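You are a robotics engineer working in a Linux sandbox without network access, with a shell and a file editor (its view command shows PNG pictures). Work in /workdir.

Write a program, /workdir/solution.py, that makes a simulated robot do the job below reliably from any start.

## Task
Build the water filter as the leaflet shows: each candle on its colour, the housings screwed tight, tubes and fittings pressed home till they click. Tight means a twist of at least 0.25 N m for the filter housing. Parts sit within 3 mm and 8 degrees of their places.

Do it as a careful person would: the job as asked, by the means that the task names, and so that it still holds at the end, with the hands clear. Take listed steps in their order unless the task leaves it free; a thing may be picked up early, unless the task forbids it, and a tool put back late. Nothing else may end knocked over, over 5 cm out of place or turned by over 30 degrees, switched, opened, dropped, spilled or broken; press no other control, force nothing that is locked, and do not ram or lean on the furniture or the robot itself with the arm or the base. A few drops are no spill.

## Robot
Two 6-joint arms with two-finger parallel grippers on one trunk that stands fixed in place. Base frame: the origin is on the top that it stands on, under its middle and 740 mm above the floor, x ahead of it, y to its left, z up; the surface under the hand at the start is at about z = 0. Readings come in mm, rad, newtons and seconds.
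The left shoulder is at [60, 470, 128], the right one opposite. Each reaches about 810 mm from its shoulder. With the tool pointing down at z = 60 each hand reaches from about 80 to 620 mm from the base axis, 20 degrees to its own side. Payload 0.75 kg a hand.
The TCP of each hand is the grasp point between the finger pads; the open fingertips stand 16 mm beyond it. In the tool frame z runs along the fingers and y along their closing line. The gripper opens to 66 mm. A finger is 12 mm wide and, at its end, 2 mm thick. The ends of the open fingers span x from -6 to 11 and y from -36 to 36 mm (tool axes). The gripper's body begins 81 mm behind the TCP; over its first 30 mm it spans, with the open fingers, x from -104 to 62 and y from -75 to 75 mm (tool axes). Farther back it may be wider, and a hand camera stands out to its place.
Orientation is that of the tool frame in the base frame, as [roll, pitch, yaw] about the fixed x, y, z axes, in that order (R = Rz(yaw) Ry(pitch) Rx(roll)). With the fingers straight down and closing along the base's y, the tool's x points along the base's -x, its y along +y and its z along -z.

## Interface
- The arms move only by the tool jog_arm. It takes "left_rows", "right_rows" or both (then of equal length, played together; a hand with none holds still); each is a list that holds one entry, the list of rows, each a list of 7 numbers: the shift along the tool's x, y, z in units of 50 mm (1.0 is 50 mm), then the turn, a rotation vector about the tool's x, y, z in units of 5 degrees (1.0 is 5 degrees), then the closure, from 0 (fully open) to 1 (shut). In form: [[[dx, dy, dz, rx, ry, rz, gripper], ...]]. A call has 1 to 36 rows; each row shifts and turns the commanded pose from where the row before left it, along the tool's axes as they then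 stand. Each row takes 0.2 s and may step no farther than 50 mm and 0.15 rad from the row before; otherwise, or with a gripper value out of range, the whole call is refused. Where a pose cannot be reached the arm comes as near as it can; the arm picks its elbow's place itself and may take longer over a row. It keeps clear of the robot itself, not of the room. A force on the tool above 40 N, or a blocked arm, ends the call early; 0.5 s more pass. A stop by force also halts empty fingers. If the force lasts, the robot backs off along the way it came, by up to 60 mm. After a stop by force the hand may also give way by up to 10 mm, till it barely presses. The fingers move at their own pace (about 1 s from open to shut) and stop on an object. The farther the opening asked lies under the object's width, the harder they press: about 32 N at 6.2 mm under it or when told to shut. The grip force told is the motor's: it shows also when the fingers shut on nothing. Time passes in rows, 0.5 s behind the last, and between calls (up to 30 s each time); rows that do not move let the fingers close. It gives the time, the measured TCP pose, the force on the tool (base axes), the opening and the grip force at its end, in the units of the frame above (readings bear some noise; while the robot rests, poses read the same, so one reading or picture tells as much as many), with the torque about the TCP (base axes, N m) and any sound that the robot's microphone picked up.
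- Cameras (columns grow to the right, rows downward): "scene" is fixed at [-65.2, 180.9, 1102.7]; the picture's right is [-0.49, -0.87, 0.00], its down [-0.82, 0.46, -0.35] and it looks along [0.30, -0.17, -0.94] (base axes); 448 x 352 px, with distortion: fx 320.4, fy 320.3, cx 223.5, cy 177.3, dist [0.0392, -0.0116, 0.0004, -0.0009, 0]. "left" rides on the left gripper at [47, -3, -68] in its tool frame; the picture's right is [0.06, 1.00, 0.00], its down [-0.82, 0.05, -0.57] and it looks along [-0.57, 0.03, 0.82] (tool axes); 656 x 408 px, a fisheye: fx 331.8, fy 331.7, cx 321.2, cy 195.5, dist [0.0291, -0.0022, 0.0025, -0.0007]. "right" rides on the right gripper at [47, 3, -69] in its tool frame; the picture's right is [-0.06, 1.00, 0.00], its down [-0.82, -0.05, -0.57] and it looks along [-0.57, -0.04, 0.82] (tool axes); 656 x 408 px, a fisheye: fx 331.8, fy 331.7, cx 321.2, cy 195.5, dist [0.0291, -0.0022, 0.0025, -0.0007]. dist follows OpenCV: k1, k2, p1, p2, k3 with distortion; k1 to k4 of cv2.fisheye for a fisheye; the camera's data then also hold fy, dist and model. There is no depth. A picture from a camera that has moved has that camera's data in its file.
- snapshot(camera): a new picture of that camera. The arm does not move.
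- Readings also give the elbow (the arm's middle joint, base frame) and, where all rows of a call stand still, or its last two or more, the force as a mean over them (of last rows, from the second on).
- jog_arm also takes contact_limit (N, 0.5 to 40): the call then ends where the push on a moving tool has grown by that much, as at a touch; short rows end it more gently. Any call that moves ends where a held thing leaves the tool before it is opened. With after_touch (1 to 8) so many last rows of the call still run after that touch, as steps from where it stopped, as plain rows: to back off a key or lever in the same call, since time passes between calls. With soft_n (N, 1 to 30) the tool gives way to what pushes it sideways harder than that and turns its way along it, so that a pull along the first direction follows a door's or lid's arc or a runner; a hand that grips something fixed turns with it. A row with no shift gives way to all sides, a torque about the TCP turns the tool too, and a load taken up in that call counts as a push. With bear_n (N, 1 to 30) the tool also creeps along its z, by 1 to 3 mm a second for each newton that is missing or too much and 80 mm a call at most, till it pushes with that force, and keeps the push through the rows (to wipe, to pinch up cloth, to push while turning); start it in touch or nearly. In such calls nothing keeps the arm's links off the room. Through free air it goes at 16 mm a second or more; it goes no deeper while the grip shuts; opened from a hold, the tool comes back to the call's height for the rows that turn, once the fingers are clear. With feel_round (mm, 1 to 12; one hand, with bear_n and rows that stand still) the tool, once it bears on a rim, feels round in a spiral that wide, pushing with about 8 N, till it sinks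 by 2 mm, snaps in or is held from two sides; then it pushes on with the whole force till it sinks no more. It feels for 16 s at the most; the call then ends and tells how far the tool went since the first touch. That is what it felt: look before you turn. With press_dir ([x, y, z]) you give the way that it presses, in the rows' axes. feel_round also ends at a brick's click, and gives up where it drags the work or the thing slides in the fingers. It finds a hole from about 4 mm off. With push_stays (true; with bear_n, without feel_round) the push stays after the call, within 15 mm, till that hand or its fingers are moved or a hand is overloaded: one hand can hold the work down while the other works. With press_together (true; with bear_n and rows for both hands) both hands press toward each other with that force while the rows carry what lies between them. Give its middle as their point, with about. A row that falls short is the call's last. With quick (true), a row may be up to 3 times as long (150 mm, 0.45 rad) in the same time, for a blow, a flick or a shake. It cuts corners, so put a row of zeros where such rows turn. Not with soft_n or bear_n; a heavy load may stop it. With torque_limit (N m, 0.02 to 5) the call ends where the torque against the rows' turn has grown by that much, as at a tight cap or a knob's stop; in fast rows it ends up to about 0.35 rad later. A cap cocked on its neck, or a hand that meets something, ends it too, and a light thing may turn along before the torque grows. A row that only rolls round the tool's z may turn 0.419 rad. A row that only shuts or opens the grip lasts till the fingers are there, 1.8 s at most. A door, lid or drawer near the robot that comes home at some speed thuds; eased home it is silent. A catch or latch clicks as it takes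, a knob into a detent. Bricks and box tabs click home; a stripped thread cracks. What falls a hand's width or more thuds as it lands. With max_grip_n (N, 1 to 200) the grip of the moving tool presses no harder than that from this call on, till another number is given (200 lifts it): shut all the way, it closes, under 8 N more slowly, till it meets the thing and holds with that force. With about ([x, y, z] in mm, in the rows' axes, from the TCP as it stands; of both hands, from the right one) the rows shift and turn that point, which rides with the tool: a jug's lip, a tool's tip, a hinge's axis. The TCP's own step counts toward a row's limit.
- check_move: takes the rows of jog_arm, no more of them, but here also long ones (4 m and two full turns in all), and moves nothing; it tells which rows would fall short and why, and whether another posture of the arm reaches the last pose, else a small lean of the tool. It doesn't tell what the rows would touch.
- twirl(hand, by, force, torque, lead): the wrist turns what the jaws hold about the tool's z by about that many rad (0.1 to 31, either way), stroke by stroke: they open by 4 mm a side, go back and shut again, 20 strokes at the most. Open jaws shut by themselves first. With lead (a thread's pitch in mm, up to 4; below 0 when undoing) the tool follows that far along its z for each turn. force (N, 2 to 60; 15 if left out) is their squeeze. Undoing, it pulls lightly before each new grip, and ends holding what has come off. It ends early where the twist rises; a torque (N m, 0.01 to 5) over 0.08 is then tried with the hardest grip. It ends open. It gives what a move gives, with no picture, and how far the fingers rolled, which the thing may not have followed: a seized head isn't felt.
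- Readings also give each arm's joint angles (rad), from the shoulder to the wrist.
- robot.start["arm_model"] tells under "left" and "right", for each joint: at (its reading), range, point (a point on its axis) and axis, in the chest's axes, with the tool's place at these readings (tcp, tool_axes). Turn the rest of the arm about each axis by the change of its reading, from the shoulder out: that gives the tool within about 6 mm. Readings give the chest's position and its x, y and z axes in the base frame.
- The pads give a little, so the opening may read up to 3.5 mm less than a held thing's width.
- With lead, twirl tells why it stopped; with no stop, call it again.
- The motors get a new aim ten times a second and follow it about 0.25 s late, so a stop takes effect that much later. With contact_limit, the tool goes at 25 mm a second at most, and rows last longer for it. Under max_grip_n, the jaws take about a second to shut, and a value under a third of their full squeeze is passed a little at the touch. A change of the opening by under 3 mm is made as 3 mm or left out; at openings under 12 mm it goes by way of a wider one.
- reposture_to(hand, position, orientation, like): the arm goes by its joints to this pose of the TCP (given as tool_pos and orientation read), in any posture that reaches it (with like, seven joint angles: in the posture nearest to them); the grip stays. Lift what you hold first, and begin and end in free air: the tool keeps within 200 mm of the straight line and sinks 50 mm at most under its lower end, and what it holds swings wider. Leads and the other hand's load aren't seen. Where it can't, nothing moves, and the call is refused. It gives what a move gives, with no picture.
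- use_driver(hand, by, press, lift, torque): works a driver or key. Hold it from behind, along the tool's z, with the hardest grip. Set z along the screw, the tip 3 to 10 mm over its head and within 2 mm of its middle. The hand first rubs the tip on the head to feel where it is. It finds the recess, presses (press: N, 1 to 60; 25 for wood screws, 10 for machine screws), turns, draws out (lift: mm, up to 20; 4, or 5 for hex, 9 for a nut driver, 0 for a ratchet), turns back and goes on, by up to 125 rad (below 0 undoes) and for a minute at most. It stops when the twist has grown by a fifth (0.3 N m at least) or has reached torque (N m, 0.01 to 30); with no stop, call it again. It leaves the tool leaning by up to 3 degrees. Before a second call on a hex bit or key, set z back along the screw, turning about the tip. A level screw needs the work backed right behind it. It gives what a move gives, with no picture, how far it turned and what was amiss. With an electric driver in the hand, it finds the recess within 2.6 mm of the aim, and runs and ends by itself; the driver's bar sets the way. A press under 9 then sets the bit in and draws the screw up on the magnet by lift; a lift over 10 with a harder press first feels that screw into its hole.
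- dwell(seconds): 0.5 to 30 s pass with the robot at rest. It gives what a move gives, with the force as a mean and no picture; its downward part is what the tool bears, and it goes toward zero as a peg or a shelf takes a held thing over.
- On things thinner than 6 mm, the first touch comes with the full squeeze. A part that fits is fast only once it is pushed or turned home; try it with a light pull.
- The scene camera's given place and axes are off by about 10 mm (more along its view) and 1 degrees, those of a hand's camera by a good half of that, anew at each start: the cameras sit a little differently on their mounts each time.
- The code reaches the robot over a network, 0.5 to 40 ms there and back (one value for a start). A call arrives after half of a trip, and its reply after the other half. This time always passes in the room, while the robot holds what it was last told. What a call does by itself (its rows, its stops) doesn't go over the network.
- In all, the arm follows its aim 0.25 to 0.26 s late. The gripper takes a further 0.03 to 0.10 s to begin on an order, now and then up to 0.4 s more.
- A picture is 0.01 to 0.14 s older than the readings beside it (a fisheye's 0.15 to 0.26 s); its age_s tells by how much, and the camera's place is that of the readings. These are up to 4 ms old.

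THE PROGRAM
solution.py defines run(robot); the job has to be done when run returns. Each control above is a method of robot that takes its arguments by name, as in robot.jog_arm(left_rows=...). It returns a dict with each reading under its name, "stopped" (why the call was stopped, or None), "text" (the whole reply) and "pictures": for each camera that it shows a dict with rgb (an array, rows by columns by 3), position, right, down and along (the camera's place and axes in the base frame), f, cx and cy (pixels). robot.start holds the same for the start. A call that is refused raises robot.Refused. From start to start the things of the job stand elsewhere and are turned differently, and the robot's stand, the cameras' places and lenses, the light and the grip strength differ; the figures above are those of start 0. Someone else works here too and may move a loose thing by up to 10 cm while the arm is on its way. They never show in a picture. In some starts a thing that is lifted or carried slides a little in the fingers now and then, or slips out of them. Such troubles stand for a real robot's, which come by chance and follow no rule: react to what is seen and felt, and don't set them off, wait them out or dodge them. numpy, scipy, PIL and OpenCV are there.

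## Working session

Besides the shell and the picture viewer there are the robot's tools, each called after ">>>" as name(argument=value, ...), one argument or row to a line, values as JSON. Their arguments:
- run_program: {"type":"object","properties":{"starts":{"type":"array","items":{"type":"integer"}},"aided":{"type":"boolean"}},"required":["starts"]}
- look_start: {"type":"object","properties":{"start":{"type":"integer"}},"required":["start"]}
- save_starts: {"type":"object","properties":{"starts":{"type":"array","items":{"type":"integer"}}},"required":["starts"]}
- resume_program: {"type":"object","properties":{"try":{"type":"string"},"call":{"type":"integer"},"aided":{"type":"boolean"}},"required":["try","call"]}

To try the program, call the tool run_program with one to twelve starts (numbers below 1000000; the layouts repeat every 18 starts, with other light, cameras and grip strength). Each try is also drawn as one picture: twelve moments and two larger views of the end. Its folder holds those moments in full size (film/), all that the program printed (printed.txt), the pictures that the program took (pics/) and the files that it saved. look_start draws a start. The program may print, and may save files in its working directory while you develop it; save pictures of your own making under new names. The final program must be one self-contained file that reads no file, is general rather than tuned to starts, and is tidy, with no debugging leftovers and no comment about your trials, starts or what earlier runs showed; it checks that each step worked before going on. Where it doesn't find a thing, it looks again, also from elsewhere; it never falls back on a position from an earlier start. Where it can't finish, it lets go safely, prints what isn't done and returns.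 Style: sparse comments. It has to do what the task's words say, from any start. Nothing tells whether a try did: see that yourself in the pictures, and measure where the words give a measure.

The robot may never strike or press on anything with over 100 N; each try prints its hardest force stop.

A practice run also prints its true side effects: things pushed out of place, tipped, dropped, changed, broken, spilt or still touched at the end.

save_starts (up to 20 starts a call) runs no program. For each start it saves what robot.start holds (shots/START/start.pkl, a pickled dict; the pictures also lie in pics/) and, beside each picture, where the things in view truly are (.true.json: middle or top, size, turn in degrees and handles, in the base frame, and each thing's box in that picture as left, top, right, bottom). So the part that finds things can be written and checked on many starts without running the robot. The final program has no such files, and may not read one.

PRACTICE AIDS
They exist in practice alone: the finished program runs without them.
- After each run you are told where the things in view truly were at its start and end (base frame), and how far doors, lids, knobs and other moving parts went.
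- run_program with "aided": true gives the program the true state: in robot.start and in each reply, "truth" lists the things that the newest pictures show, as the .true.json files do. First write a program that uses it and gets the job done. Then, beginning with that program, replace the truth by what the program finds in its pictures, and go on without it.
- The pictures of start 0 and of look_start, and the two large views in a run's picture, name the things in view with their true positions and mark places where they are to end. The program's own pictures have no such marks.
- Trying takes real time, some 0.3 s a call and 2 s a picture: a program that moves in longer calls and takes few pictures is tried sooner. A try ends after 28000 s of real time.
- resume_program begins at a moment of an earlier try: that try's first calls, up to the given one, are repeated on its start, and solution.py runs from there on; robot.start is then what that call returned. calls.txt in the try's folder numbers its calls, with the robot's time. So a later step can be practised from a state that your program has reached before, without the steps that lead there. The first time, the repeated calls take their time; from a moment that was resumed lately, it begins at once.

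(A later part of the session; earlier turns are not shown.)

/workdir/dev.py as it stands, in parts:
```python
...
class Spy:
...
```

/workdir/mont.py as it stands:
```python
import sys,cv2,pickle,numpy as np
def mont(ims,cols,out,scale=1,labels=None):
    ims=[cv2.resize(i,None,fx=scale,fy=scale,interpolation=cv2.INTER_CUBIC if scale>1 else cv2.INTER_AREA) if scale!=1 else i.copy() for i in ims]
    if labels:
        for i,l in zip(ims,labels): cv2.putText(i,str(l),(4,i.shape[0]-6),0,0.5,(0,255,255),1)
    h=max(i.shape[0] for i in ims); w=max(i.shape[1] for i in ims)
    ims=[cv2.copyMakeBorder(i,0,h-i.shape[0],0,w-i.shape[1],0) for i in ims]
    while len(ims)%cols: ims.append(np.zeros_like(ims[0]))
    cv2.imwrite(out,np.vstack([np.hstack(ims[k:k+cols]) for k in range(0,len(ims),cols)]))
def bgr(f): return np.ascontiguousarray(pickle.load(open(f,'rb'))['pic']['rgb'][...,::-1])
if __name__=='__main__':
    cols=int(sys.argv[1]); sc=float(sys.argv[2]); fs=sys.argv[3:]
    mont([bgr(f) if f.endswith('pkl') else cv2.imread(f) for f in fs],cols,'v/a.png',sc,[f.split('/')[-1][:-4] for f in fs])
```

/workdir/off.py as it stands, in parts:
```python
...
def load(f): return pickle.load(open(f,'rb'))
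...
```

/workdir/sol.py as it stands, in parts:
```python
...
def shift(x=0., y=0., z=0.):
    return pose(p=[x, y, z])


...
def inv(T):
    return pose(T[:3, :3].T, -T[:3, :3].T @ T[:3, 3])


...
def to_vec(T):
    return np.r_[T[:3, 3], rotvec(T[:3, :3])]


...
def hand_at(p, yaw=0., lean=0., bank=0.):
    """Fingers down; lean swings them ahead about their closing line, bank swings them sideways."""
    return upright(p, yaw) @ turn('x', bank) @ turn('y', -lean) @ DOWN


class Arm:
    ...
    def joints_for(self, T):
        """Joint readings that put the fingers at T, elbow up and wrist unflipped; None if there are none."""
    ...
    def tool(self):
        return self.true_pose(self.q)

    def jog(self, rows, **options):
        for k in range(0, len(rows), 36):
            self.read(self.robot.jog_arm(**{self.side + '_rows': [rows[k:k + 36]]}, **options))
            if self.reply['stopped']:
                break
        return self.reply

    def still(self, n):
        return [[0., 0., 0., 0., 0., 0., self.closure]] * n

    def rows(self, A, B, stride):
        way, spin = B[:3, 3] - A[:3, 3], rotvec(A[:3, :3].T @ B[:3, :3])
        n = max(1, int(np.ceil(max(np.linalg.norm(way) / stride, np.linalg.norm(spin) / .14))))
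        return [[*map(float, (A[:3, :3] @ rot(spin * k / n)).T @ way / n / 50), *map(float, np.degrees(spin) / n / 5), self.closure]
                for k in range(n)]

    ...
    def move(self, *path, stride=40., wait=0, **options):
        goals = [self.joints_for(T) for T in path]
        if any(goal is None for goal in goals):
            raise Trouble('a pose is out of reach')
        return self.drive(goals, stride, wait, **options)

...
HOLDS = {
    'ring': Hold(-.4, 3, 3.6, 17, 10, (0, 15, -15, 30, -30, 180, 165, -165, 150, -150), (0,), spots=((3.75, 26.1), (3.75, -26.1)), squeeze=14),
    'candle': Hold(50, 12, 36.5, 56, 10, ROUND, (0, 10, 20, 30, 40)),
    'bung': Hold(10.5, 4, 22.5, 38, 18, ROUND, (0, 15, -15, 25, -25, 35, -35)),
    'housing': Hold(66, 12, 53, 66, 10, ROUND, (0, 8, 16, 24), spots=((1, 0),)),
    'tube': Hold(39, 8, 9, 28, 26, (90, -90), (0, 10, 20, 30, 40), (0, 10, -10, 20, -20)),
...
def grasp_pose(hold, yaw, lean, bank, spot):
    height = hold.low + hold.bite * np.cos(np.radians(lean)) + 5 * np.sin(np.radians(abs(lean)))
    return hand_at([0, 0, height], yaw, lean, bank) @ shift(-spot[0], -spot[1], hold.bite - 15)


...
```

```bash
cd /workdir && cat dev.py exp.py build.py ed.py off.py
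```

```text
import pickle, traceback, time
np.set_printoptions(precision=2, suppress=True, linewidth=200)
_log = open('log.txt', 'w')
def log(*a, **k):
    print(*a, file=_log, **k); _log.flush()
def dg(T):
    x = to_vec(T); return np.r_[x[:3], np.degrees(x[3:])]
class Spy:
    def __init__(s, robot, n=0):
        s._r = robot; s.n = n; s.start = robot.start; s.Refused = robot.Refused; s.truth = None; s.t = 0
    def __getattr__(s, name):
        f = getattr(s._r, name)
        def call(**kw):
            r = f(**kw); s.n += 1; s.truth = r.get('truth') or s.truth; s.t = r.get('t', s.t)
            extra = [l for l in r['text'].split('\n') if not l.startswith(('left', 'right', 'chest', 't:', 'taken', 'stops so far', 'stopped in', 'hardest press'))]
            if extra or r.get('stopped'): log('   #%d t=%.0f' % (s.n, s.t), name, (r.get('stopped') or '').split('; the comm')[0], extra)
            return r
        return call
_look = Arm.look
PICS = []
def _dlook(self, *a, **k):
    p = _look(self, *a, **k)
    n = self.robot.n
    pickle.dump(dict(data=p.data, tool=p.tool, mount=p.mount, width=p.width, q=p.q, side=self.side, truth=self.robot.truth), open('p%04d.pkl' % n, 'wb'))
    p.n = n
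    return p
Arm.look = _dlook
STATE = None
def save_state(J):
    arms = {a.side: {k: getattr(a, k) for k in ('offsets', 'base', 'slack', 'mount', 'closure', 'axes', 'points', 'zero', 'limits', 'home', 'side')} for a in (J.right, J.left)}
    room = {k: v for k, v in vars(J.room).items() if k != 'parts'}
    parts = [{k: v for k, v in vars(p).items() if k != 'kind'} for p in J.room.parts]
    pickle.dump((J.robot.n, arms, room, parts), open('s%04d.pkl' % J.robot.n, 'wb')); log('STATE', J.robot.n)
def checkpoint(J):
    J.right.jog(J.right.still(1)); save_state(J)
def begin(robot):
    if STATE is None:
        J = Job(Spy(robot)); J.prepare(); checkpoint(J); return J
    import base64
    n, arms, room, parts = pickle.loads(base64.b64decode(STATE)); robot = Spy(robot, n)
    init = Arm.__init__
    def restore(a, robot, side):
        a.robot = robot; vars(a).update(arms[side]); a.read(robot.start)
    Arm.__init__ = restore; J = Job(robot); Arm.__init__ = init
    vars(J.room).update(room)
    for p, d in zip(J.room.parts, parts): vars(p).update(d)
    return J
TN={'cream candle':'sediment','black candle':'carbon','green candle':'mineral'}
def nt(J,name,T):
    name=getattr(name,'name',name); name=TN.get(name,name)
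    ts=[t for t in J.robot.truth or [] if name in t['name']]
    if ts:
        t=min(ts,key=lambda t:np.linalg.norm(np.array(t['centre'][:2])-T[:2,3])); return 'TRUE %s z%s tilt %s yaw %s'%(t['centre'][:2],t['foot_top_z'],t['tilt'],t['yaw'])
    return ''
def run(robot):
    J=begin(robot)
    try:
        for arm,name,x,y in J.steps():
            if name=='elbow': J.pass_spout()
            J.install(arm,name,x,y); checkpoint(J)
        J.park(J.right)
    except Exception: log(traceback.format_exc())
import sys,glob,base64
s=''.join(open(f).read() for f in sorted(glob.glob('/workdir/src/*.py')))
clean=''.join(l for l in s.splitlines(True) if not l.strip().startswith('log(') and not l.rstrip().endswith('#dev'))
open('/workdir/sol.py','w').write(s+'\ndef log(*a): pass\ndef nt(*a): pass\n')
if len(sys.argv)==1: s=clean
if len(sys.argv)>1:
    s+=open('/workdir/dev.py').read()
    for f in sys.argv[1:]:
        s+=open(f).read() if f.endswith('.py') else 'STATE = %r\n'%base64.b64encode(open(f,'rb').read())
open('/workdir/solution.py','w').write(s)
A,B,C,D,R,F=['/workdir/src/'+n for n in ('a_vision.py','b_kit.py','c_arm.py','d_calib.py','e_room.py','f_job.py')]
def sub(f,a,b):
    s=open(f).read(); assert s.count(a)==1,(f,s.count(a),a); open(f,'w').write(s.replace(a,b))
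def between(f,a,z,b):
    s=open(f).read(); assert s.count(a)==1,(f,s.count(a),a); i=s.index(a); j=s.index(z,i+len(a)) if z else len(s); open(f,'w').write(s[:i]+b+s[j:])
from sol import *
import pickle,glob
from mont import mont
np.set_printoptions(precision=2, suppress=True, linewidth=200)
def load(f): return pickle.load(open(f,'rb'))
def dg(T):
    x = to_vec(T); return np.r_[x[:3], np.degrees(x[3:])]
def P(run,n):
    d=load(glob.glob(f'/workdir/runs/{run}*/p{n:04d}.pkl')[0]); p=Picture(d['data'],d['tool'],d['mount'],d['width']); p.q=d['q']; p.truth=d['truth']; p.side=d['side']; p.n=n; p.mask_fingers(); return p
def show(p,items=(),scale=1,crop=None,reach=2):
    im=cv2.resize(np.ascontiguousarray(p.data['rgb'][...,::-1]),None,fx=scale,fy=scale,interpolation=cv2.INTER_CUBIC)
    def dots(uv,col):
        for q in (np.asarray(uv).reshape(-1,2)+.5)*scale-.5:
            if 0<=q[0]<im.shape[1]-1 and 0<=q[1]<im.shape[0]-1: im[int(q[1]):int(q[1])+2,int(q[0]):int(q[0])+2]=col
    for T,model in items:
        Tc=inv(p.camera)@T
        if not callable(model): dots(p.project(apply(Tc,model)),(255,0,255)); continue
        for e in model(inv(Tc)[:3,3]):
            dots(p.project(apply(Tc,e.points)),(0,0,255)); dots(p.trace(Tc,e,reach)[1],(0,255,0))
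    if crop is not None:
        c,h=crop; c=np.asarray(c,float)
        if len(c)==3: c=p.project(apply(inv(p.camera),c))
        im=cv2.getRectSubPix(im,(int(2*h*scale),int(2*h*scale)),tuple(float(round(v*scale))+.5 for v in c))
    cv2.putText(im,str(p.n),(3,14),0,.5,(0,255,255),1)
    return im
def rect(p,T,ax,ay,rx,ry,s=2,step=20):
    X,Y=np.meshgrid(np.arange(rx[0],rx[1],1/s),np.arange(ry[0],ry[1],1/s))
    Q=X[...,None]*np.array(ax,float)+Y[...,None]*np.array(ay,float)
    uv=p.project(apply(inv(p.camera)@T,Q)).astype(np.float32)
    im=cv2.remap(np.ascontiguousarray(p.data['rgb'][...,::-1]),uv,None,cv2.INTER_CUBIC)
    ov=im.copy()
    for x in np.arange(np.ceil(rx[0]/step)*step,rx[1],step):
        u=int((x-rx[0])*s); cv2.line(ov,(u,0),(u,9999),(0,255,0),1); cv2.putText(im,'%d'%x,(u+1,10),0,.33,(0,0,255),1)
    for y in np.arange(np.ceil(ry[0]/step)*step,ry[1],step):
        v=int((y-ry[0])*s); cv2.line(ov,(0,v),(9999,v),(0,255,0),1); cv2.putText(im,'%d'%y,(1,v-1),0,.33,(0,0,255),1)
    return cv2.addWeighted(im,.8,ov,.2,0)
def job(f):
    n,arms,room,parts=load(glob.glob(f)[0]); J=Job.__new__(Job)
    for side in arms:
        a=Arm.__new__(Arm); vars(a).update(arms[side]); a.q=a.zero; a.width=66; setattr(J,side,a)
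    J.room=Room([J.right,J.left]); vars(J.room).update(room)
    for p,d in zip(J.room.parts,parts): vars(p).update(d)
    return J
if __name__=='__main__':
    import sys
    mont([show(P(sys.argv[1],int(n))) for n in sys.argv[3:]],int(sys.argv[2]),'/workdir/v/a.png')
```

View /workdir/start0/pics/000_scene.png

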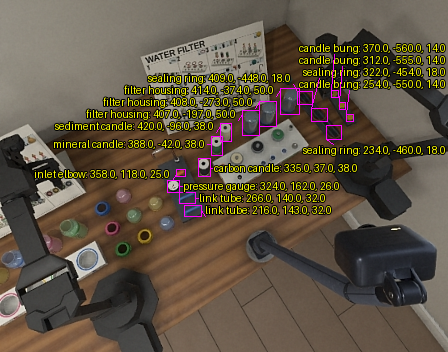

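```bash
cd /workdir && ls runs | tail -8; ls runs/021_start12 | head -30; sed -n 1,90p runs/021_start12/log.txt | cut -c1-220; nproc; free -g | head -2
```

```text
017_start12
018_start12
019_start12
019_start3
020_start12
021_start12
021_start3
021_start5
calls.txt
film
film.png
log.txt
p0004.pkl
p0007.pkl
p0010.pkl
p0013.pkl
p0016.pkl
p0019.pkl
p0022.pkl
p0025.pkl
p0028.pkl
p0031.pkl
p0034.pkl
p0037.pkl
p0041.pkl
p0044.pkl
p0047.pkl
p0050.pkl
p0053.pkl
p0056.pkl
p0059.pkl
p0064.pkl
p0067.pkl
p0071.pkl
p0081.pkl
p0095.pkl
p0099.pkl
p0102.pkl
STATE 61
===== ring right 61 70.0
 plan ('right', 150, 30, 0, 0, (3.75, 26.1), 1.0, 103.9)
 track 67 [ 0.35  0.75  1.34 -0.    0.16  0.  ] 93 100
 track 71 [-0.4   0.72  0.64 -0.05  0.1   0.  ] 85 87
 at [-0.71  0.37  0.25  0.74  0.18  0.07]
 width 4.0 13.9
 hand 81 [-0.23 -0.24  0.22 -0.06  0.    0.94] 64 66
 head [ 0.04 -0.35 -0.39 -0.11 -0.09 -0.06] 76 127
 hook 84 [-0.72 -2.75 21.94  7.86 -4.74  0.2 ] [0.48 0.88 0.  ] [-0.1 -1.4 -4.7]
 hook 85 [-1.12 -2.8  12.44  7.93 -3.66  0.18] [0.48 0.88 0.  ] [3.1 3.8 5.5]
 hook 90 [-0.08  0.49 14.02  8.6  -4.23  0.1 ] [0.48 0.88 0.  ] [-5.5 -5.7  1.5]
 head [ 0.06 -0.21 -0.41 -0.02 -0.03  0.05] 112 150
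 AFTER 95 [ 0.34  0.11  0.78 -0.78  0.73  0.16] 50 69 TRUE [305.0, -78.0] z[30.0, 34.0] tilt 0 yaw -27.0 
STATE 96
===== ring right 96 104.8
 plan ('right', 0, 30, 0, 0, (3.75, 26.1), 0.0, 103.8)
 track 102 [-1.17 -1.21  1.7   0.15 -0.15  0.  ] 86 97
 track 106 [-0.39 -1.    0.71 -0.04 -0.05  0.  ] 83 85
 at [-0.17 -0.49  0.53  0.4   0.13 -0.06]
 width 3.3 13.4
 hand 113 [-0.11 -0.28 -0.85 -0.25  0.25  0.44] 62 64
 head [ 0.92  0.06  0.2  -0.07 -0.02 -0.18] 67 103
 hook 114 [ 0.2   2.98 24.09 -9.31 -0.37  0.23] [ 0.01 -1.    0.  ] [1.2 0.6 3. ]
 hook 115 [-1.01  2.4  15.57 -9.37 -0.32  0.22] [ 0.01 -1.    0.  ] [0.7 0.4 3.8]
 hook 120 [-0.67 -0.24 14.06 -9.22  0.12  0.31] [ 0.01 -1.    0.  ] [-2.   1.7 -4.3]
 head [ 0.6   0.05  0.24 -0.04 -0.02 -0.05] 134 144
 AFTER 125 [-0.19 -0.39  0.91  0.55  0.04 -0.  ] 48 70 TRUE [309.0, -168.0] z[30.0, 34.0] tilt 0 yaw -56.0 
STATE 126
===== ring right 126 138.1
 plan ('right', 0, 30, 0, 0, (3.75, 26.1), 0.0, 103.8)
 track 132 [-0.03 -1.04  1.77  0.09 -0.16  0.  ] 92 101
 track 136 [-0.42 -0.8   0.36 -0.    0.04  0.  ] 83 86
 at [-0.59  0.06  0.36  0.34  0.58 -0.07]
 width 3.5 14.0
 hand 143 [-0.24 -0.25 -0.04 -0.18  0.29  0.98] 64 64
 head [ 2.11  0.36  0.69 -0.02 -0.01 -0.24] 52 75
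 hook 145 [ 0.08  4.09 22.93 -8.78  0.21  0.16] [ 0.02 -1.    0.  ] [0.8 0.8 2.6]
 hook 146 [-0.02  3.03 13.76 -8.95 -0.21  0.27] [ 0.02 -1.    0.  ] [0.2 0.6 4.8]
 hook 151 [-0.64 -0.75 13.11 -9.06 -0.37 -0.03] [ 0.02 -1.    0.  ] [ 0.6  3.2 -3. ]
 head [ 1.63  0.49  0.83  0.01  0.01 -0.15] 106 122
 AFTER 156 [ -0.06  -0.     8.5  -13.19   2.61  -0.05] 80 88 TRUE [312.0, -258.0] z[30.0, 50.0] tilt 14 yaw -61.0 
STATE 157
===== cream candle right 157 170.4
 plan ('right', 75, 60, 10, 0, (3.75, 0), 0.2, 0.0)
 track 163 [ 1.97  0.44 -0.11  0.01 -0.1   0.  ] 108 139
 track 167 [ 0.43  0.1  -0.67  0.18 -0.08  0.  ] 77 139
 at [-0.32  0.7   0.07  0.19 -0.41 -0.16]
 width 36.7 33.5
 hand 177 [-0.65 -0.09 -0.02  0.17 -0.21 -0.09] 64 111
 head [ 0.05 -0.54 -0.32 -0.05 -0.06 -0.07] 53 81
 over 185 [-0.93 -1.35 13.64 -0.66  0.31 -0.18]
 in False [-0.24  0.49  4.88  0.26  0.17  0.31] [-0.4  0.7  4. ]
 hand 188 [-0.19 -0.03  0.16  0.03 -0.62 -0.02] 77 111
 seen [ 0.03  1.29  4.76  0.84 -0.02  0.32] TRUE [305.0, -78.0] z[48.0, 124.0] tilt 0 yaw -95.0
 press 8 [ 0.37  2.25  0.29  1.4  -0.17  0.29] [ 0.1 -0.1 10.5] 
 press 12 [ 0.56  2.42  0.2   1.62 -0.23  0.29] [-1.1 -1.4 13.6] 
 press 16 [ 0.66  2.73  0.22  1.9  -0.3   0.28] [-2.6 -3.5 18.8] 
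 press 20 [ 1.13  3.5   0.14  2.26 -0.51  0.25] [-4.  -4.5 22.5] 
 press 24 [ 2.01  5.97 -2.79  3.05 -0.65  0.07] [-4.3 -4.2 24. ] 
 press 28 [ 3.19  9.18 -7.29  4.03 -0.97  0.02] [-6.6 -7.4 28.6] 
 head [ 0.23 -0.61 -0.55 -0.01 -0.03 -0.14] 35 81
 AFTER 199 [ 0.28  0.72  0.21  0.45 -0.26 -0.  ] 97 140 TRUE [305.0, -78.0] z[44.0, 119.0] tilt 0 yaw -92.0 
STATE 200
===== black candle right 200 215.9
 plan ('right', 75, 30, 30, 0, (3.75, 0), 2.3, 0.7)
 track 206 [ 0.76 -0.77  0.16  0.22  0.02  0.  ] 101 129
 track 210 [-0.17  0.17 -0.21 -0.02  0.16  0.  ] 96 129
 at [ 1.86 -0.42  1.46  0.62  0.04 -0.04]
 width 37.0 33.0
 hand 221 [ 1.77 -0.13  2.11 -0.22  1.02  0.35] 73 105
 head [ 0.82  0.32 -0.25  0.02 -0.02 -0.03] 41 94
 over 226 [-0.09 -0.04 15.19  0.33  0.51  0.02]
 in False [ 0.24  0.32  3.28 -0.13 -0.02 -0.31] [-0.4 -0.7  1.2]
 hand 229 [ 0.07  0.03 -0.58 -0.   -0.17  0.01] 67 105
 seen [ 0.07  0.08  3.73  0.03 -0.06 -0.31] TRUE [308.0, -168.0] z[48.0, 123.0] tilt 0 yaw -138.0
 press 8 [ 0.72  1.82  0.43  0.54 -0.38  0.19] [-0.7 -3.6  8.1] 
 press 12 [ 0.79  2.8   0.44  0.84 -0.34  0.24] [-4.1 -6.2 12.4] 
 press 16 [ 1.1   4.48  0.54  1.34 -0.45  0.35] [-4.9 -7.1 18.4] 
 press 20 [ 1.1   8.33  0.41  2.37 -0.34  0.66] [-4.2 -8.1 19.9] 
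 press 24 [ 1.99 13.97 -0.51  3.71 -0.29  0.63] [-3.1 -8.2 26.1] 
 press 28 [ 3.34 17.46 -3.15  4.75 -0.29  0.55] [-4.3 -8.3 31.6] 
 head [ 0.86 -0.34  0.12 -0.07 -0.03 -0.18] 59 130
 AFTER 240 [ 0.2   0.55 -0.26  0.15 -0.06  0.  ] 85 132 TRUE [309.0, -168.0] z[44.0, 119.0] tilt 0 yaw -142.0 
STATE 241
===== green candle right 241 261.0
 plan ('right', 60, 45, 20, 0, (3.75, 0), 0.4, 0.0)
 track 247 [-0.38 -0.93  0.16 -0.14 -0.01 -0.  ] 118 143
 track 251 [ 0.38 -0.23 -0.03 -0.09  0.08 -0.  ] 108 141
 at [ 0.7  -0.44 -0.09  0.19 -0.11 -0.32]
2
               total        used        free      shared  buff/cache   available
Mem:               3           0           3           0           0           3
```

```bash
cd /workdir && grep -n -A22 "===== bung" runs/021_start12/log.txt | cut -c1-200 | sed -n 1,45p; grep -n -A32 "===== housing" runs/021_start12/log.txt | cut -c1-200 | sed -n 1,36p; tail -32 runs/021_start5/log.txt | cut -c1-200
```

```text
107:===== bung right 281 305.8
108- plan ('right', 60, 150, -25, 0, (3.75, 0), 1.1, 4.0)
109- track 287 [ 1.26 -1.01 -0.02 -0.02  0.01 -0.  ] 63 70
110- track 291 [ 0.07 -0.47  0.26  0.    0.    0.  ] 70 70
111- at [-0.33  0.56 -0.59 -0.1   0.11 -0.22]
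112- width 22.4 32.9
113- hand 298 [-0.79 -0.2   0.88  0.02  0.24 -0.  ] 38 45
114- head [ 0.29  0.28 -0.82 -0.09 -0.07  0.03] 139 181
115- over 304 [-0.13  0.18 11.01 -0.06 -0.11 -0.04]
116- in False [ 0.68 -0.41  4.53 -0.3  -0.56  0.18] [0.1 2.4 7.3]
117- hand 307 [ 0.11 -0.    0.   -0.   -0.26  0.01] 37 45
118- seen [ 0.68 -0.51  4.57 -0.08 -0.69  0.17] TRUE [305.0, -77.0] z[117.0, 135.0] tilt 1 yaw 25.0
119-   #308 t=358 jog_arm  ['the right tool went since the first touch: [-0.2, 0.4, -5.9]']
120- in True [ 0.46 -0.72 -1.67 -1.25 -0.39 -0.82] [ -2.6 -11.3  10.1]
121- hand 310 [ 0.04  0.12 -0.06 -0.01 -0.06 -0.01] 37 44
122- seen [ 0.35 -0.65 -1.6  -1.2  -0.4  -0.81] TRUE [305.0, -77.0] z[111.0, 129.0] tilt 1 yaw 23.0
123- press 8 [ 0.35 -0.65 -1.6  -1.2  -0.4  -0.81] [-2.9 -9.  11.4] 
124- press 12 [ 0.38 -0.66 -1.6  -1.24 -0.48 -0.93] [-2.4 -4.8 15. ] 
125- press 16 [ 1.19 -1.23 -1.89 -1.35 -0.79 -0.95] [-1.6 -4.8 18.2] 
126- press 20 [ 2.13 -1.98 -1.94 -1.85 -0.96 -0.97] [-1.7 -2.2 21.9] 
127- press 24 [ 2.31 -2.32 -2.11 -2.17 -1.18 -0.97] [-1.7 -1.5 27.4] 
128- press 28 [ 2.54 -2.66 -2.17 -2.49 -1.28 -0.96] [-2.7 -1.6 30.5] 
129- head [ 0.5   0.32 -1.19 -0.06 -0.08  0.05] 163 218
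--
132:===== bung right 322 376.1
133- plan ('right', 60, 0, -25, 0, (3.75, 0), 0.7, 2.8)
134- track 329 [ 2.05 -2.3   0.15  0.02 -0.01  0.  ] 64 70
135- track 333 [ 0.2  -0.42 -0.12  0.01  0.02  0.  ] 70 70
136- at [-0.49 -0.79 -0.51 -0.04 -0.03 -0.01]
137- width 22.4 33.1
138- hand 340 [-0.82 -0.15  0.06  0.02 -0.07  0.01] 31 45
139- head [ 0.83  0.57  0.32  0.07  0.03 -0.03] 160 203
140- over 343 [-0.22  0.03 10.38  0.05  0.05 -0.25]
141- in False [ 0.21  1.51  5.12  0.73  0.07 -0.04] [3.8 1.2 6.5]
142- hand 346 [-0.07  0.01  0.14 -0.    0.1  -0.  ] 39 45
143- seen [ 0.18  1.49  4.97  0.64  0.12 -0.04] TRUE [309.0, -168.0] z[117.0, 135.0] tilt 1 yaw -146.0
144-   #347 t=429 jog_arm  ['the right tool went since the first touch: [-1.5, -0.5, -5.7]']
145- in True [-0.24 -0.08 -1.25  0.99  0.15 -0.21] [ 2.3 -1.2 10.6]
146- hand 349 [ 0.07  0.03 -0.18 -0.01  0.05 -0.  ] 40 45
147- seen [-0.27 -0.07 -1.05  0.96  0.18 -0.21] TRUE [308.0, -168.0] z[111.0, 129.0] tilt 1 yaw -146.0
148- press 8 [-0.32  0.15 -1.06  1.11  0.22 -0.26] [ 2.  -1.1 10.3] 
149- press 12 [-0.22  0.5  -1.17  1.21  0.16 -0.26] [ 3.7 -1.5 13.5] 
150- press 16 [-0.26  0.71 -1.27  1.36  0.2  -0.31] [ 3.8  0.3 16.7] 
151- press 20 [-0.33  0.85 -1.39  1.53  0.16 -0.34] [ 4.3 -0.4 21.6] 
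152- press 24 [-0.61  1.3  -1.69  1.97  0.34 -0.4 ] [ 4.4 -1.1 26.6] 
178:===== housing right 396 493.9
179- plan ('right', 0, 60, 8, 0, (1, 0), 0.7, 0.6)
180- track 402 [ 0.07 -0.21  0.02 -0.13 -0.18 -0.  ] 106 150
181- track 406 [ 0.88  0.11  0.02  0.23 -0.43  0.  ] 83 144
182- at [ 0.49  0.14  0.1  -0.04 -0.39  0.05]
183- width 53.2 33.1
184- hand 413 [ 1.27 -0.08  2.7   0.12 -1.01 -0.03] 91 122
185- head [-0.19  0.12 -0.1   0.02 -0.    0.07] 26 54
186- hand 419 [-0.05 -0.    0.4   0.03  0.52 -0.01] 88 123
187- head [ 0.31 -0.27 -0.27 -0.02  0.   -0.03] 20 52
188- over 427 [ 0.62  0.32 13.54  0.27 -0.61 -0.34] [-0.9 -0.9  1.3]
189- in [-0.3   0.13  8.6  -0.13 -0.21  0.06] [-0.2 -0.1  4.2]
190- turn 435 137 [  0.39  -0.09   1.76  -0.58   0.15 136.56] [ 4.6  2.2 -0.2] [ 0.67 -0.32  0.16] TRUE [303.0, -79.0] z[42.0, 142.0] tilt 0 yaw -164.0
191- turn 441 274 [ -2.34   2.58   1.67   0.34   0.34 136.56] [3.8 8.6 0.3] [-0.55  0.29  0.11] TRUE [303.0, -79.0] z[41.0, 141.0] tilt 0 yaw 59.0
192- turn 446 411 [ -1.61   1.61   1.83   0.14   0.42 136.68] [-1.  -3.5  1.6] [0.39 0.21 0.1 ] TRUE [303.0, -79.0] z[40.0, 140.0] tilt 0 yaw -79.0
193- turn 451 547 [ -1.37   1.09   0.36  -1.12   0.93 136.14] [-4.8 -6.8 -0.2] [0.58 0.09 0.14] TRUE [304.0, -79.0] z[38.0, 138.0] tilt 0 yaw 145.0
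194- turn 456 684 [ -1.17   0.99  -2.21  -0.98   0.32 136.38] [ -6.6 -10.1   0.5] [ 0.41 -0.07  0.12] TRUE [304.0, -79.0] z[37.0, 137.0] tilt 0 yaw 8.0
195- turn 463 821 [ -1.29   1.2    1.26   0.17  -0.46 137.1 ] [2.3 4.6 0.4] [-0.6   0.21  0.13] TRUE [305.0, -79.0] z[36.0, 136.0] tilt 0 yaw -129.0
196- turn 470 958 [ -1.25   0.64   2.57   0.75   0.02 137.1 ] [5.8 6.5 0.1] [-0.61  0.17  0.1 ] TRUE [304.0, -79.0] z[35.0, 135.0] tilt 0 yaw 94.0
197-   #476 t=619 jog_arm stopped in row 33 (right hand): the torque grew by the amount asked []
198- turn 476 1092 [ -0.08  -0.25   1.13   0.72   0.12 132.8 ] [-1.  -0.6  0.9] [ 0.31 -0.23 -0.2 ] TRUE [304.0, -79.0] z[34.0, 134.0] tilt 0 yaw -31.0
199-   tight [ -0.08  -0.25   1.13   0.72   0.12 132.8 ] [ 0.04 -0.11 -0.03] TRUE [304.0, -79.0] z[34.0, 134.0] tilt 0 yaw -31.0
200-   tight [ -0.08  -0.25   1.13   0.72   0.12 132.91] [ 0.04 -0.11  0.42] TRUE [304.0, -79.0] z[34.0, 134.0] tilt 0 yaw -31.0
201-   tight [ -0.08  -0.26   1.13   0.71   0.13 133.08] [ 0.   -0.08  0.61] TRUE [304.0, -79.0] z[34.0, 134.0] tilt 0 yaw -31.0
202- head [-0.69 -0.01 -0.43 -0.11  0.01  0.09] 115 151
203- AFTER 484 [-0.22  0.48 -1.5   1.14  0.52  0.24] 117 147 TRUE [304.0, -79.0] z[34.0, 134.0] tilt 0 yaw -31.0 
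204-STATE 485
205:===== housing right 485 628.1
206- plan ('right', 45, 45, 0, 0, (1, 0), 0.0, 0.1)
207- track 491 [ 0.56 -0.27 -0.38 -0.16  0.05  0.  ] 98 144
208- track 495 [ 0.05 -0.19 -0.47 -0.04  0.12  0.  ] 86 141
209- at [ 0.95 -0.03  0.95  0.42  0.11  0.03]
210- width 53.0 33.1
211- hand 506 [-0.17 -0.02 -0.27 -0.37 -0.48 -0.03] 82 114
212- head [ 1.05 -0.86  0.32  0.06  0.03  0.01] 84 110
213- hand 513 [ 0.04 -0.01 -0.15  0.08  0.48 -0.01] 81 113
 turn 656 1079 [  1.11   0.25   0.29   0.1   -0.09 120.75] [-0.8 -0.8 -0.4] [-0.01  0.07 -0.08] TRUE [335.0, -242.0] z[34.0, 134.0] tilt 0 yaw -61.0
   tight [  1.11   0.25   0.29   0.1   -0.09 120.75] [ 0.1   0.08 -0.01] TRUE [335.0, -242.0] z[34.0, 134.0] tilt 0 yaw -61.0
   tight [  1.11   0.25   0.29   0.1   -0.09 120.87] [0.39 0.01 0.46] TRUE [335.0, -242.0] z[34.0, 134.0] tilt 0 yaw -61.0
   tight [  1.1    0.25   0.29   0.25  -0.1  121.27] [0.4  0.07 0.56] TRUE [335.0, -242.0] z[34.0, 134.0] tilt 0 yaw -61.0
   tight [  1.13   0.15   0.29   0.38  -0.02 121.95] [0.31 0.02 0.63] TRUE [335.0, -242.0] z[34.0, 134.0] tilt 0 yaw -62.0
 head [-0.52 -1.46  0.08 -0.   -0.01 -0.21] 40 42
 AFTER 665 [-0.24 -0.3  -2.3   0.22  0.96  0.01] 124 144 TRUE [335.0, -242.0] z[34.0, 134.0] tilt 0 yaw -62.0 
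STATE 666
===== tube right 666 878.5
 plan ('right', 90, 90, 30, -20, (3.75, 0), 5.2, 8.5)
 track 672 [-1.81  0.02  0.38  0.    0.01 -0.17] 57 84
 track 676 [-0.6  -0.44  0.13  0.03  0.02  0.15] 44 82
 at [ 0.53 -0.02 -0.32  0.45  0.51 -0.2 ]
 width 8.0 32.5
 hand 687 [-0.8  -0.49  0.8  -0.15 -1.11  0.21] 29 45
 head [-0.38  0.96  0.12  0.03  0.01 -0.05] 13 35
Traceback (most recent call last):
  File "solution.py", line 1369, in run
    J.install(arm,name,x,y); checkpoint(J)
    ~~~~~~~~~^^^^^^^^^^^^^^
  File "solution.py", line 1282, in install
    self.press(arm, self.enter(arm, place))
                    ~~~~~~~~~~^^^^^^^^^^^^
  File "solution.py", line 1158, in enter
    seat = self.hover(arm, place, entry + 8)
  File "solution.py", line 1150, in hover
    return self.see_head(picture, part) @ place
           ~~~~~~~~~~~~~^^^^^^^^^^^^^^^
  File "solution.py", line 1141, in see_head
    raise Trouble('the head is not where it was')
<run_path>.Trouble: the head is not where it was
```

View /workdir/runs/021_start5/film.png

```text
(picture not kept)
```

```bash
cd /workdir && python3 build.py >/dev/null; tail -24 runs/021_start3/log.txt | cut -c1-200 | head -9; tail -14 runs/021_start3/calls.txt | cut -c1-420; cat > /tmp/a.py <<'E'
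import sys; sys.path.insert(0,'/workdir')
from off import *
import json
for s in range(18):
    f=glob.glob(f'/workdir/shots/{s}/pics/*scene*.true.json')[0]; t=json.load(open(f))
    t=t if isinstance(t,list) else t.get('things',t)
    def ds(n,sh): return [(int(x['centre'][0]),int(x['centre'][1]),int(np.hypot(x['centre'][0]-60,x['centre'][1]-sh))) for x in t if n in x['name']]
    print(s,'tube',ds('tube',-470),'bung',ds('bung',-470))
E
python3 /tmp/a.py
```

```text
 AFTER 316 [ 0.64  0.76 -1.05  0.63  0.64 -0.02] 67 70 TRUE [277.0, -112.0] z[111.0, 128.0] tilt 1 yaw -62.0 
STATE 317
===== bung right 317 366.8
 plan ('right', 60, 60, -15, 0, (3.75, 0), 2.0, 2.3)
 track 323 [-1.12  0.31 -0.29 -0.    0.01 -0.  ] 59 70
 track 327 [-0.38 -0.05 -0.15 -0.    0.    0.  ] 61 70
 at [  1.83  -0.69 -43.43  -0.2    0.13  -0.49]
 width 0.0 25.7
Traceback (most recent call last):
320 372.8 s snapshot
321 376.0 s jog_arm
322 376.7 s jog_arm
323 376.8 s snapshot
324 377.9 s jog_arm
325 378.7 s jog_arm
326 379.4 s jog_arm
327 379.4 s snapshot
328 380.2 s jog_arm
329 380.9 s jog_arm
330 381.7 s jog_arm
331 382.4 s jog_arm
332 383.1 s jog_arm
333 384.5 s jog_arm
0 tube [(216, 143, 632), (266, 140, 643)] bung [(254, -550, 209), (312, -555, 265), (370, -560, 322)]
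1 tube [(124, 121, 594), (174, 120, 600)] bung [(177, -569, 153), (232, -551, 190), (287, -532, 235)]
2 tube [(117, 96, 568), (166, 90, 569)] bung [(189, -528, 141), (247, -528, 195), (305, -528, 251)]
3 tube [(161, 108, 586), (211, 110, 599)] bung [(110, -595, 134), (168, -592, 162), (226, -590, 204)]
4 tube [(231, 116, 610), (281, 119, 629)] bung [(164, -557, 135), (222, -562, 186), (280, -566, 240)]
5 tube [(285, 169, 677), (335, 171, 697)] bung [(252, -543, 205), (307, -525, 253), (362, -508, 304)]
6 tube [(84, 80, 550), (134, 79, 553)] bung [(191, -537, 147), (249, -531, 198), (306, -525, 252)]
7 tube [(272, 102, 610), (322, 104, 630)] bung [(235, -553, 193), (293, -554, 247), (351, -555, 303)]
8 tube [(121, 56, 529), (168, 72, 552)] bung [(168, -583, 156), (224, -566, 190), (279, -549, 232)]
9 tube [(214, 156, 644), (263, 149, 651)] bung [(269, -547, 222), (326, -538, 274), (384, -529, 329)]
10 tube [(294, 125, 639), (342, 138, 670)] bung [(176, -562, 148), (234, -560, 195), (292, -558, 248)]
11 tube [(230, 117, 611), (280, 120, 629)] bung [(245, -592, 221), (301, -575, 262), (356, -559, 309)]
12 tube [(124, 68, 541), (173, 77, 558)] bung [(260, -570, 223), (318, -569, 276), (376, -568, 330)]
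13 tube [(244, 128, 625), (294, 124, 638)] bung [(195, -581, 174), (253, -577, 220), (311, -574, 271)]
14 tube [(122, 101, 574), (171, 96, 576)] bung [(199, -556, 163), (257, -556, 214), (315, -557, 269)]
15 tube [(260, 119, 622), (310, 121, 641)] bung [(173, -570, 150), (231, -565, 195), (289, -560, 246)]
16 tube [(277, 146, 653), (327, 144, 669)] bung [(245, -544, 199), (303, -549, 255), (361, -554, 312)]
17 tube [(289, 118, 631), (339, 124, 656)] bung [(228, -582, 201), (283, -566, 242), (339, -549, 289)]
```

View /workdir/runs/021_start3/film.png

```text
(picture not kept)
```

```bash
cd /workdir && cat > exp2.py <<'E'
def run(robot):
    r=Spy(robot); arm=Arm(r,'right')
    def ask(T):
        A=arm.tool; U=shift(z=260-T[2,3])@T; rows=[]
        for a,b in ((A,U),(U,T)):
            d=to_vec(inv(a)@b); rows.append([*map(float,d[:3]/50),*map(float,np.degrees(d[3:])/5),0.4])
        return robot.check_move(right_rows=[rows])
    out=[]
    for k,p in enumerate(((168,-592),(110,-595),(189,-528),(164,-557))):
        for lean in (-25,-15,0,15,25):
            for yaw in range(-180,180,30):
                T=shift(*p,5)@grasp_pose(HOLDS['bung'],yaw,lean,0,(3.75,0))
                if arm.joints_for(T) is None: continue
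                try: a=ask(T)
                except robot.Refused as e: a={'text':'REF '+str(e)}
                out.append((p,lean,yaw,T,{k:v for k,v in a.items() if k!='pictures'}))
    pickle.dump(out,open('ask.pkl','wb'))
    rec=[]
    for spot,yaw,lean in (((150,-200),20,0),((170,-60),90,25)):
        arm.closure=1.
        arm.move(hand_at([*spot,200],yaw,lean)); arm.move(hand_at([*spot,25],yaw,lean),stride=20,wait=2)
        for k in range(16):
            d=arm.tool[:3,:3].T@[0,0,-3.] if k==0 else d
            arm.jog([[*map(float,d/50),0,0,0,1.]]+arm.still(3)); rec.append((spot,k,arm.q,arm.force,arm.torque))
            if arm.force[2]>30: break
        arm.jog([[*map(float,-d/50*5),0,0,0,1.]]*10)
    pickle.dump(rec,open('rec.pkl','wb'))
E
python3 build.py exp2.py
```

```text
(no output)
```

>>> run_program(
  starts=[3],
)

```text
start 3: the program ran to its end; ended at 49 s after 259 calls; force stops 2, the hardest at 46 N; side effects: none; picture: runs/022_start3/film.png
truly, at the start (base frame, mm): sealing ring middle [233.0, -511.0, 18.0], turned -89.0 degrees; sediment candle middle [367.0, -129.0, 38.0], turned -78.0 degrees; candle bung middle [110.0, -595.0, 14.0], turned -88.0 degrees; sealing ring middle [321.0, -510.0, 18.0], turned -89.0 degrees; carbon candle middle [378.0, 0.0, 38.0], turned -85.0 degrees; candle bung middle [168.0, -592.0, 14.0], turned -88.0 degrees; sealing ring middle [409.0, -509.0, 18.0], turned -89.0 degrees; mineral candle middle [440.0, -130.0, 38.0], turned -69.0 degrees; candle bung middle [226.0, -590.0, 14.0], turned -88.0 degrees; filter housing middle [419.0, -222.0, 50.0], turned -108.0 degrees; filter housing middle [411.0, -320.0, 50.0], turned -66.0 degrees; filter housing middle [406.0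, -429.0, 50.0], turned -89.0 degrees; link tube middle [161.0, 108.0, 32.0], turned -88.0 degrees; link tube middle [211.0, 110.0, 32.0], turned -88.0 degrees; inlet elbow middle [304.0, 97.0, 25.0], turned -88.0 degrees; pressure gauge middle [267.0, 137.0, 26.0], turned -88.0 degrees
truly, at the end (base frame, mm): sealing ring middle [233.0, -511.0, 18.0], turned -89.0 degrees; sediment candle middle [367.0, -129.0, 38.0], turned -78.0 degrees; carbon candle middle [378.0, 0.0, 38.0], turned -85.0 degrees; candle bung middle [168.0, -592.0, 14.0], turned -88.0 degrees; sealing ring middle [409.0, -509.0, 18.0], turned -89.0 degrees; mineral candle middle [440.0, -130.0, 38.0], turned -69.0 degrees; filter housing middle [419.0, -222.0, 50.0], turned -108.0 degrees; filter housing middle [411.0, -320.0, 50.0], turned -66.0 degrees; filter housing middle [406.0, -429.0, 50.0], turned -89.0 degrees; link tube middle [161.0, 108.0, 32.0], turned -88.0 degrees; link tube middle [211.0, 110.0, 32.0], turned -88.0 degrees; inlet elbow middle [304.0, 97.0, 25.0], turned -88.0 degrees; pressure gauge middle [267.0, 137.0, 26.0], turned -88.0 degrees; filter spout middle [353.0, 125.0, 87.0], turned 92.0 degrees; flow knob middle [353.0, -607.0, 10.0], turned -86.0 degrees; filter base middle [250.0, -202.0, 28.0], turned -91.0 degrees
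```

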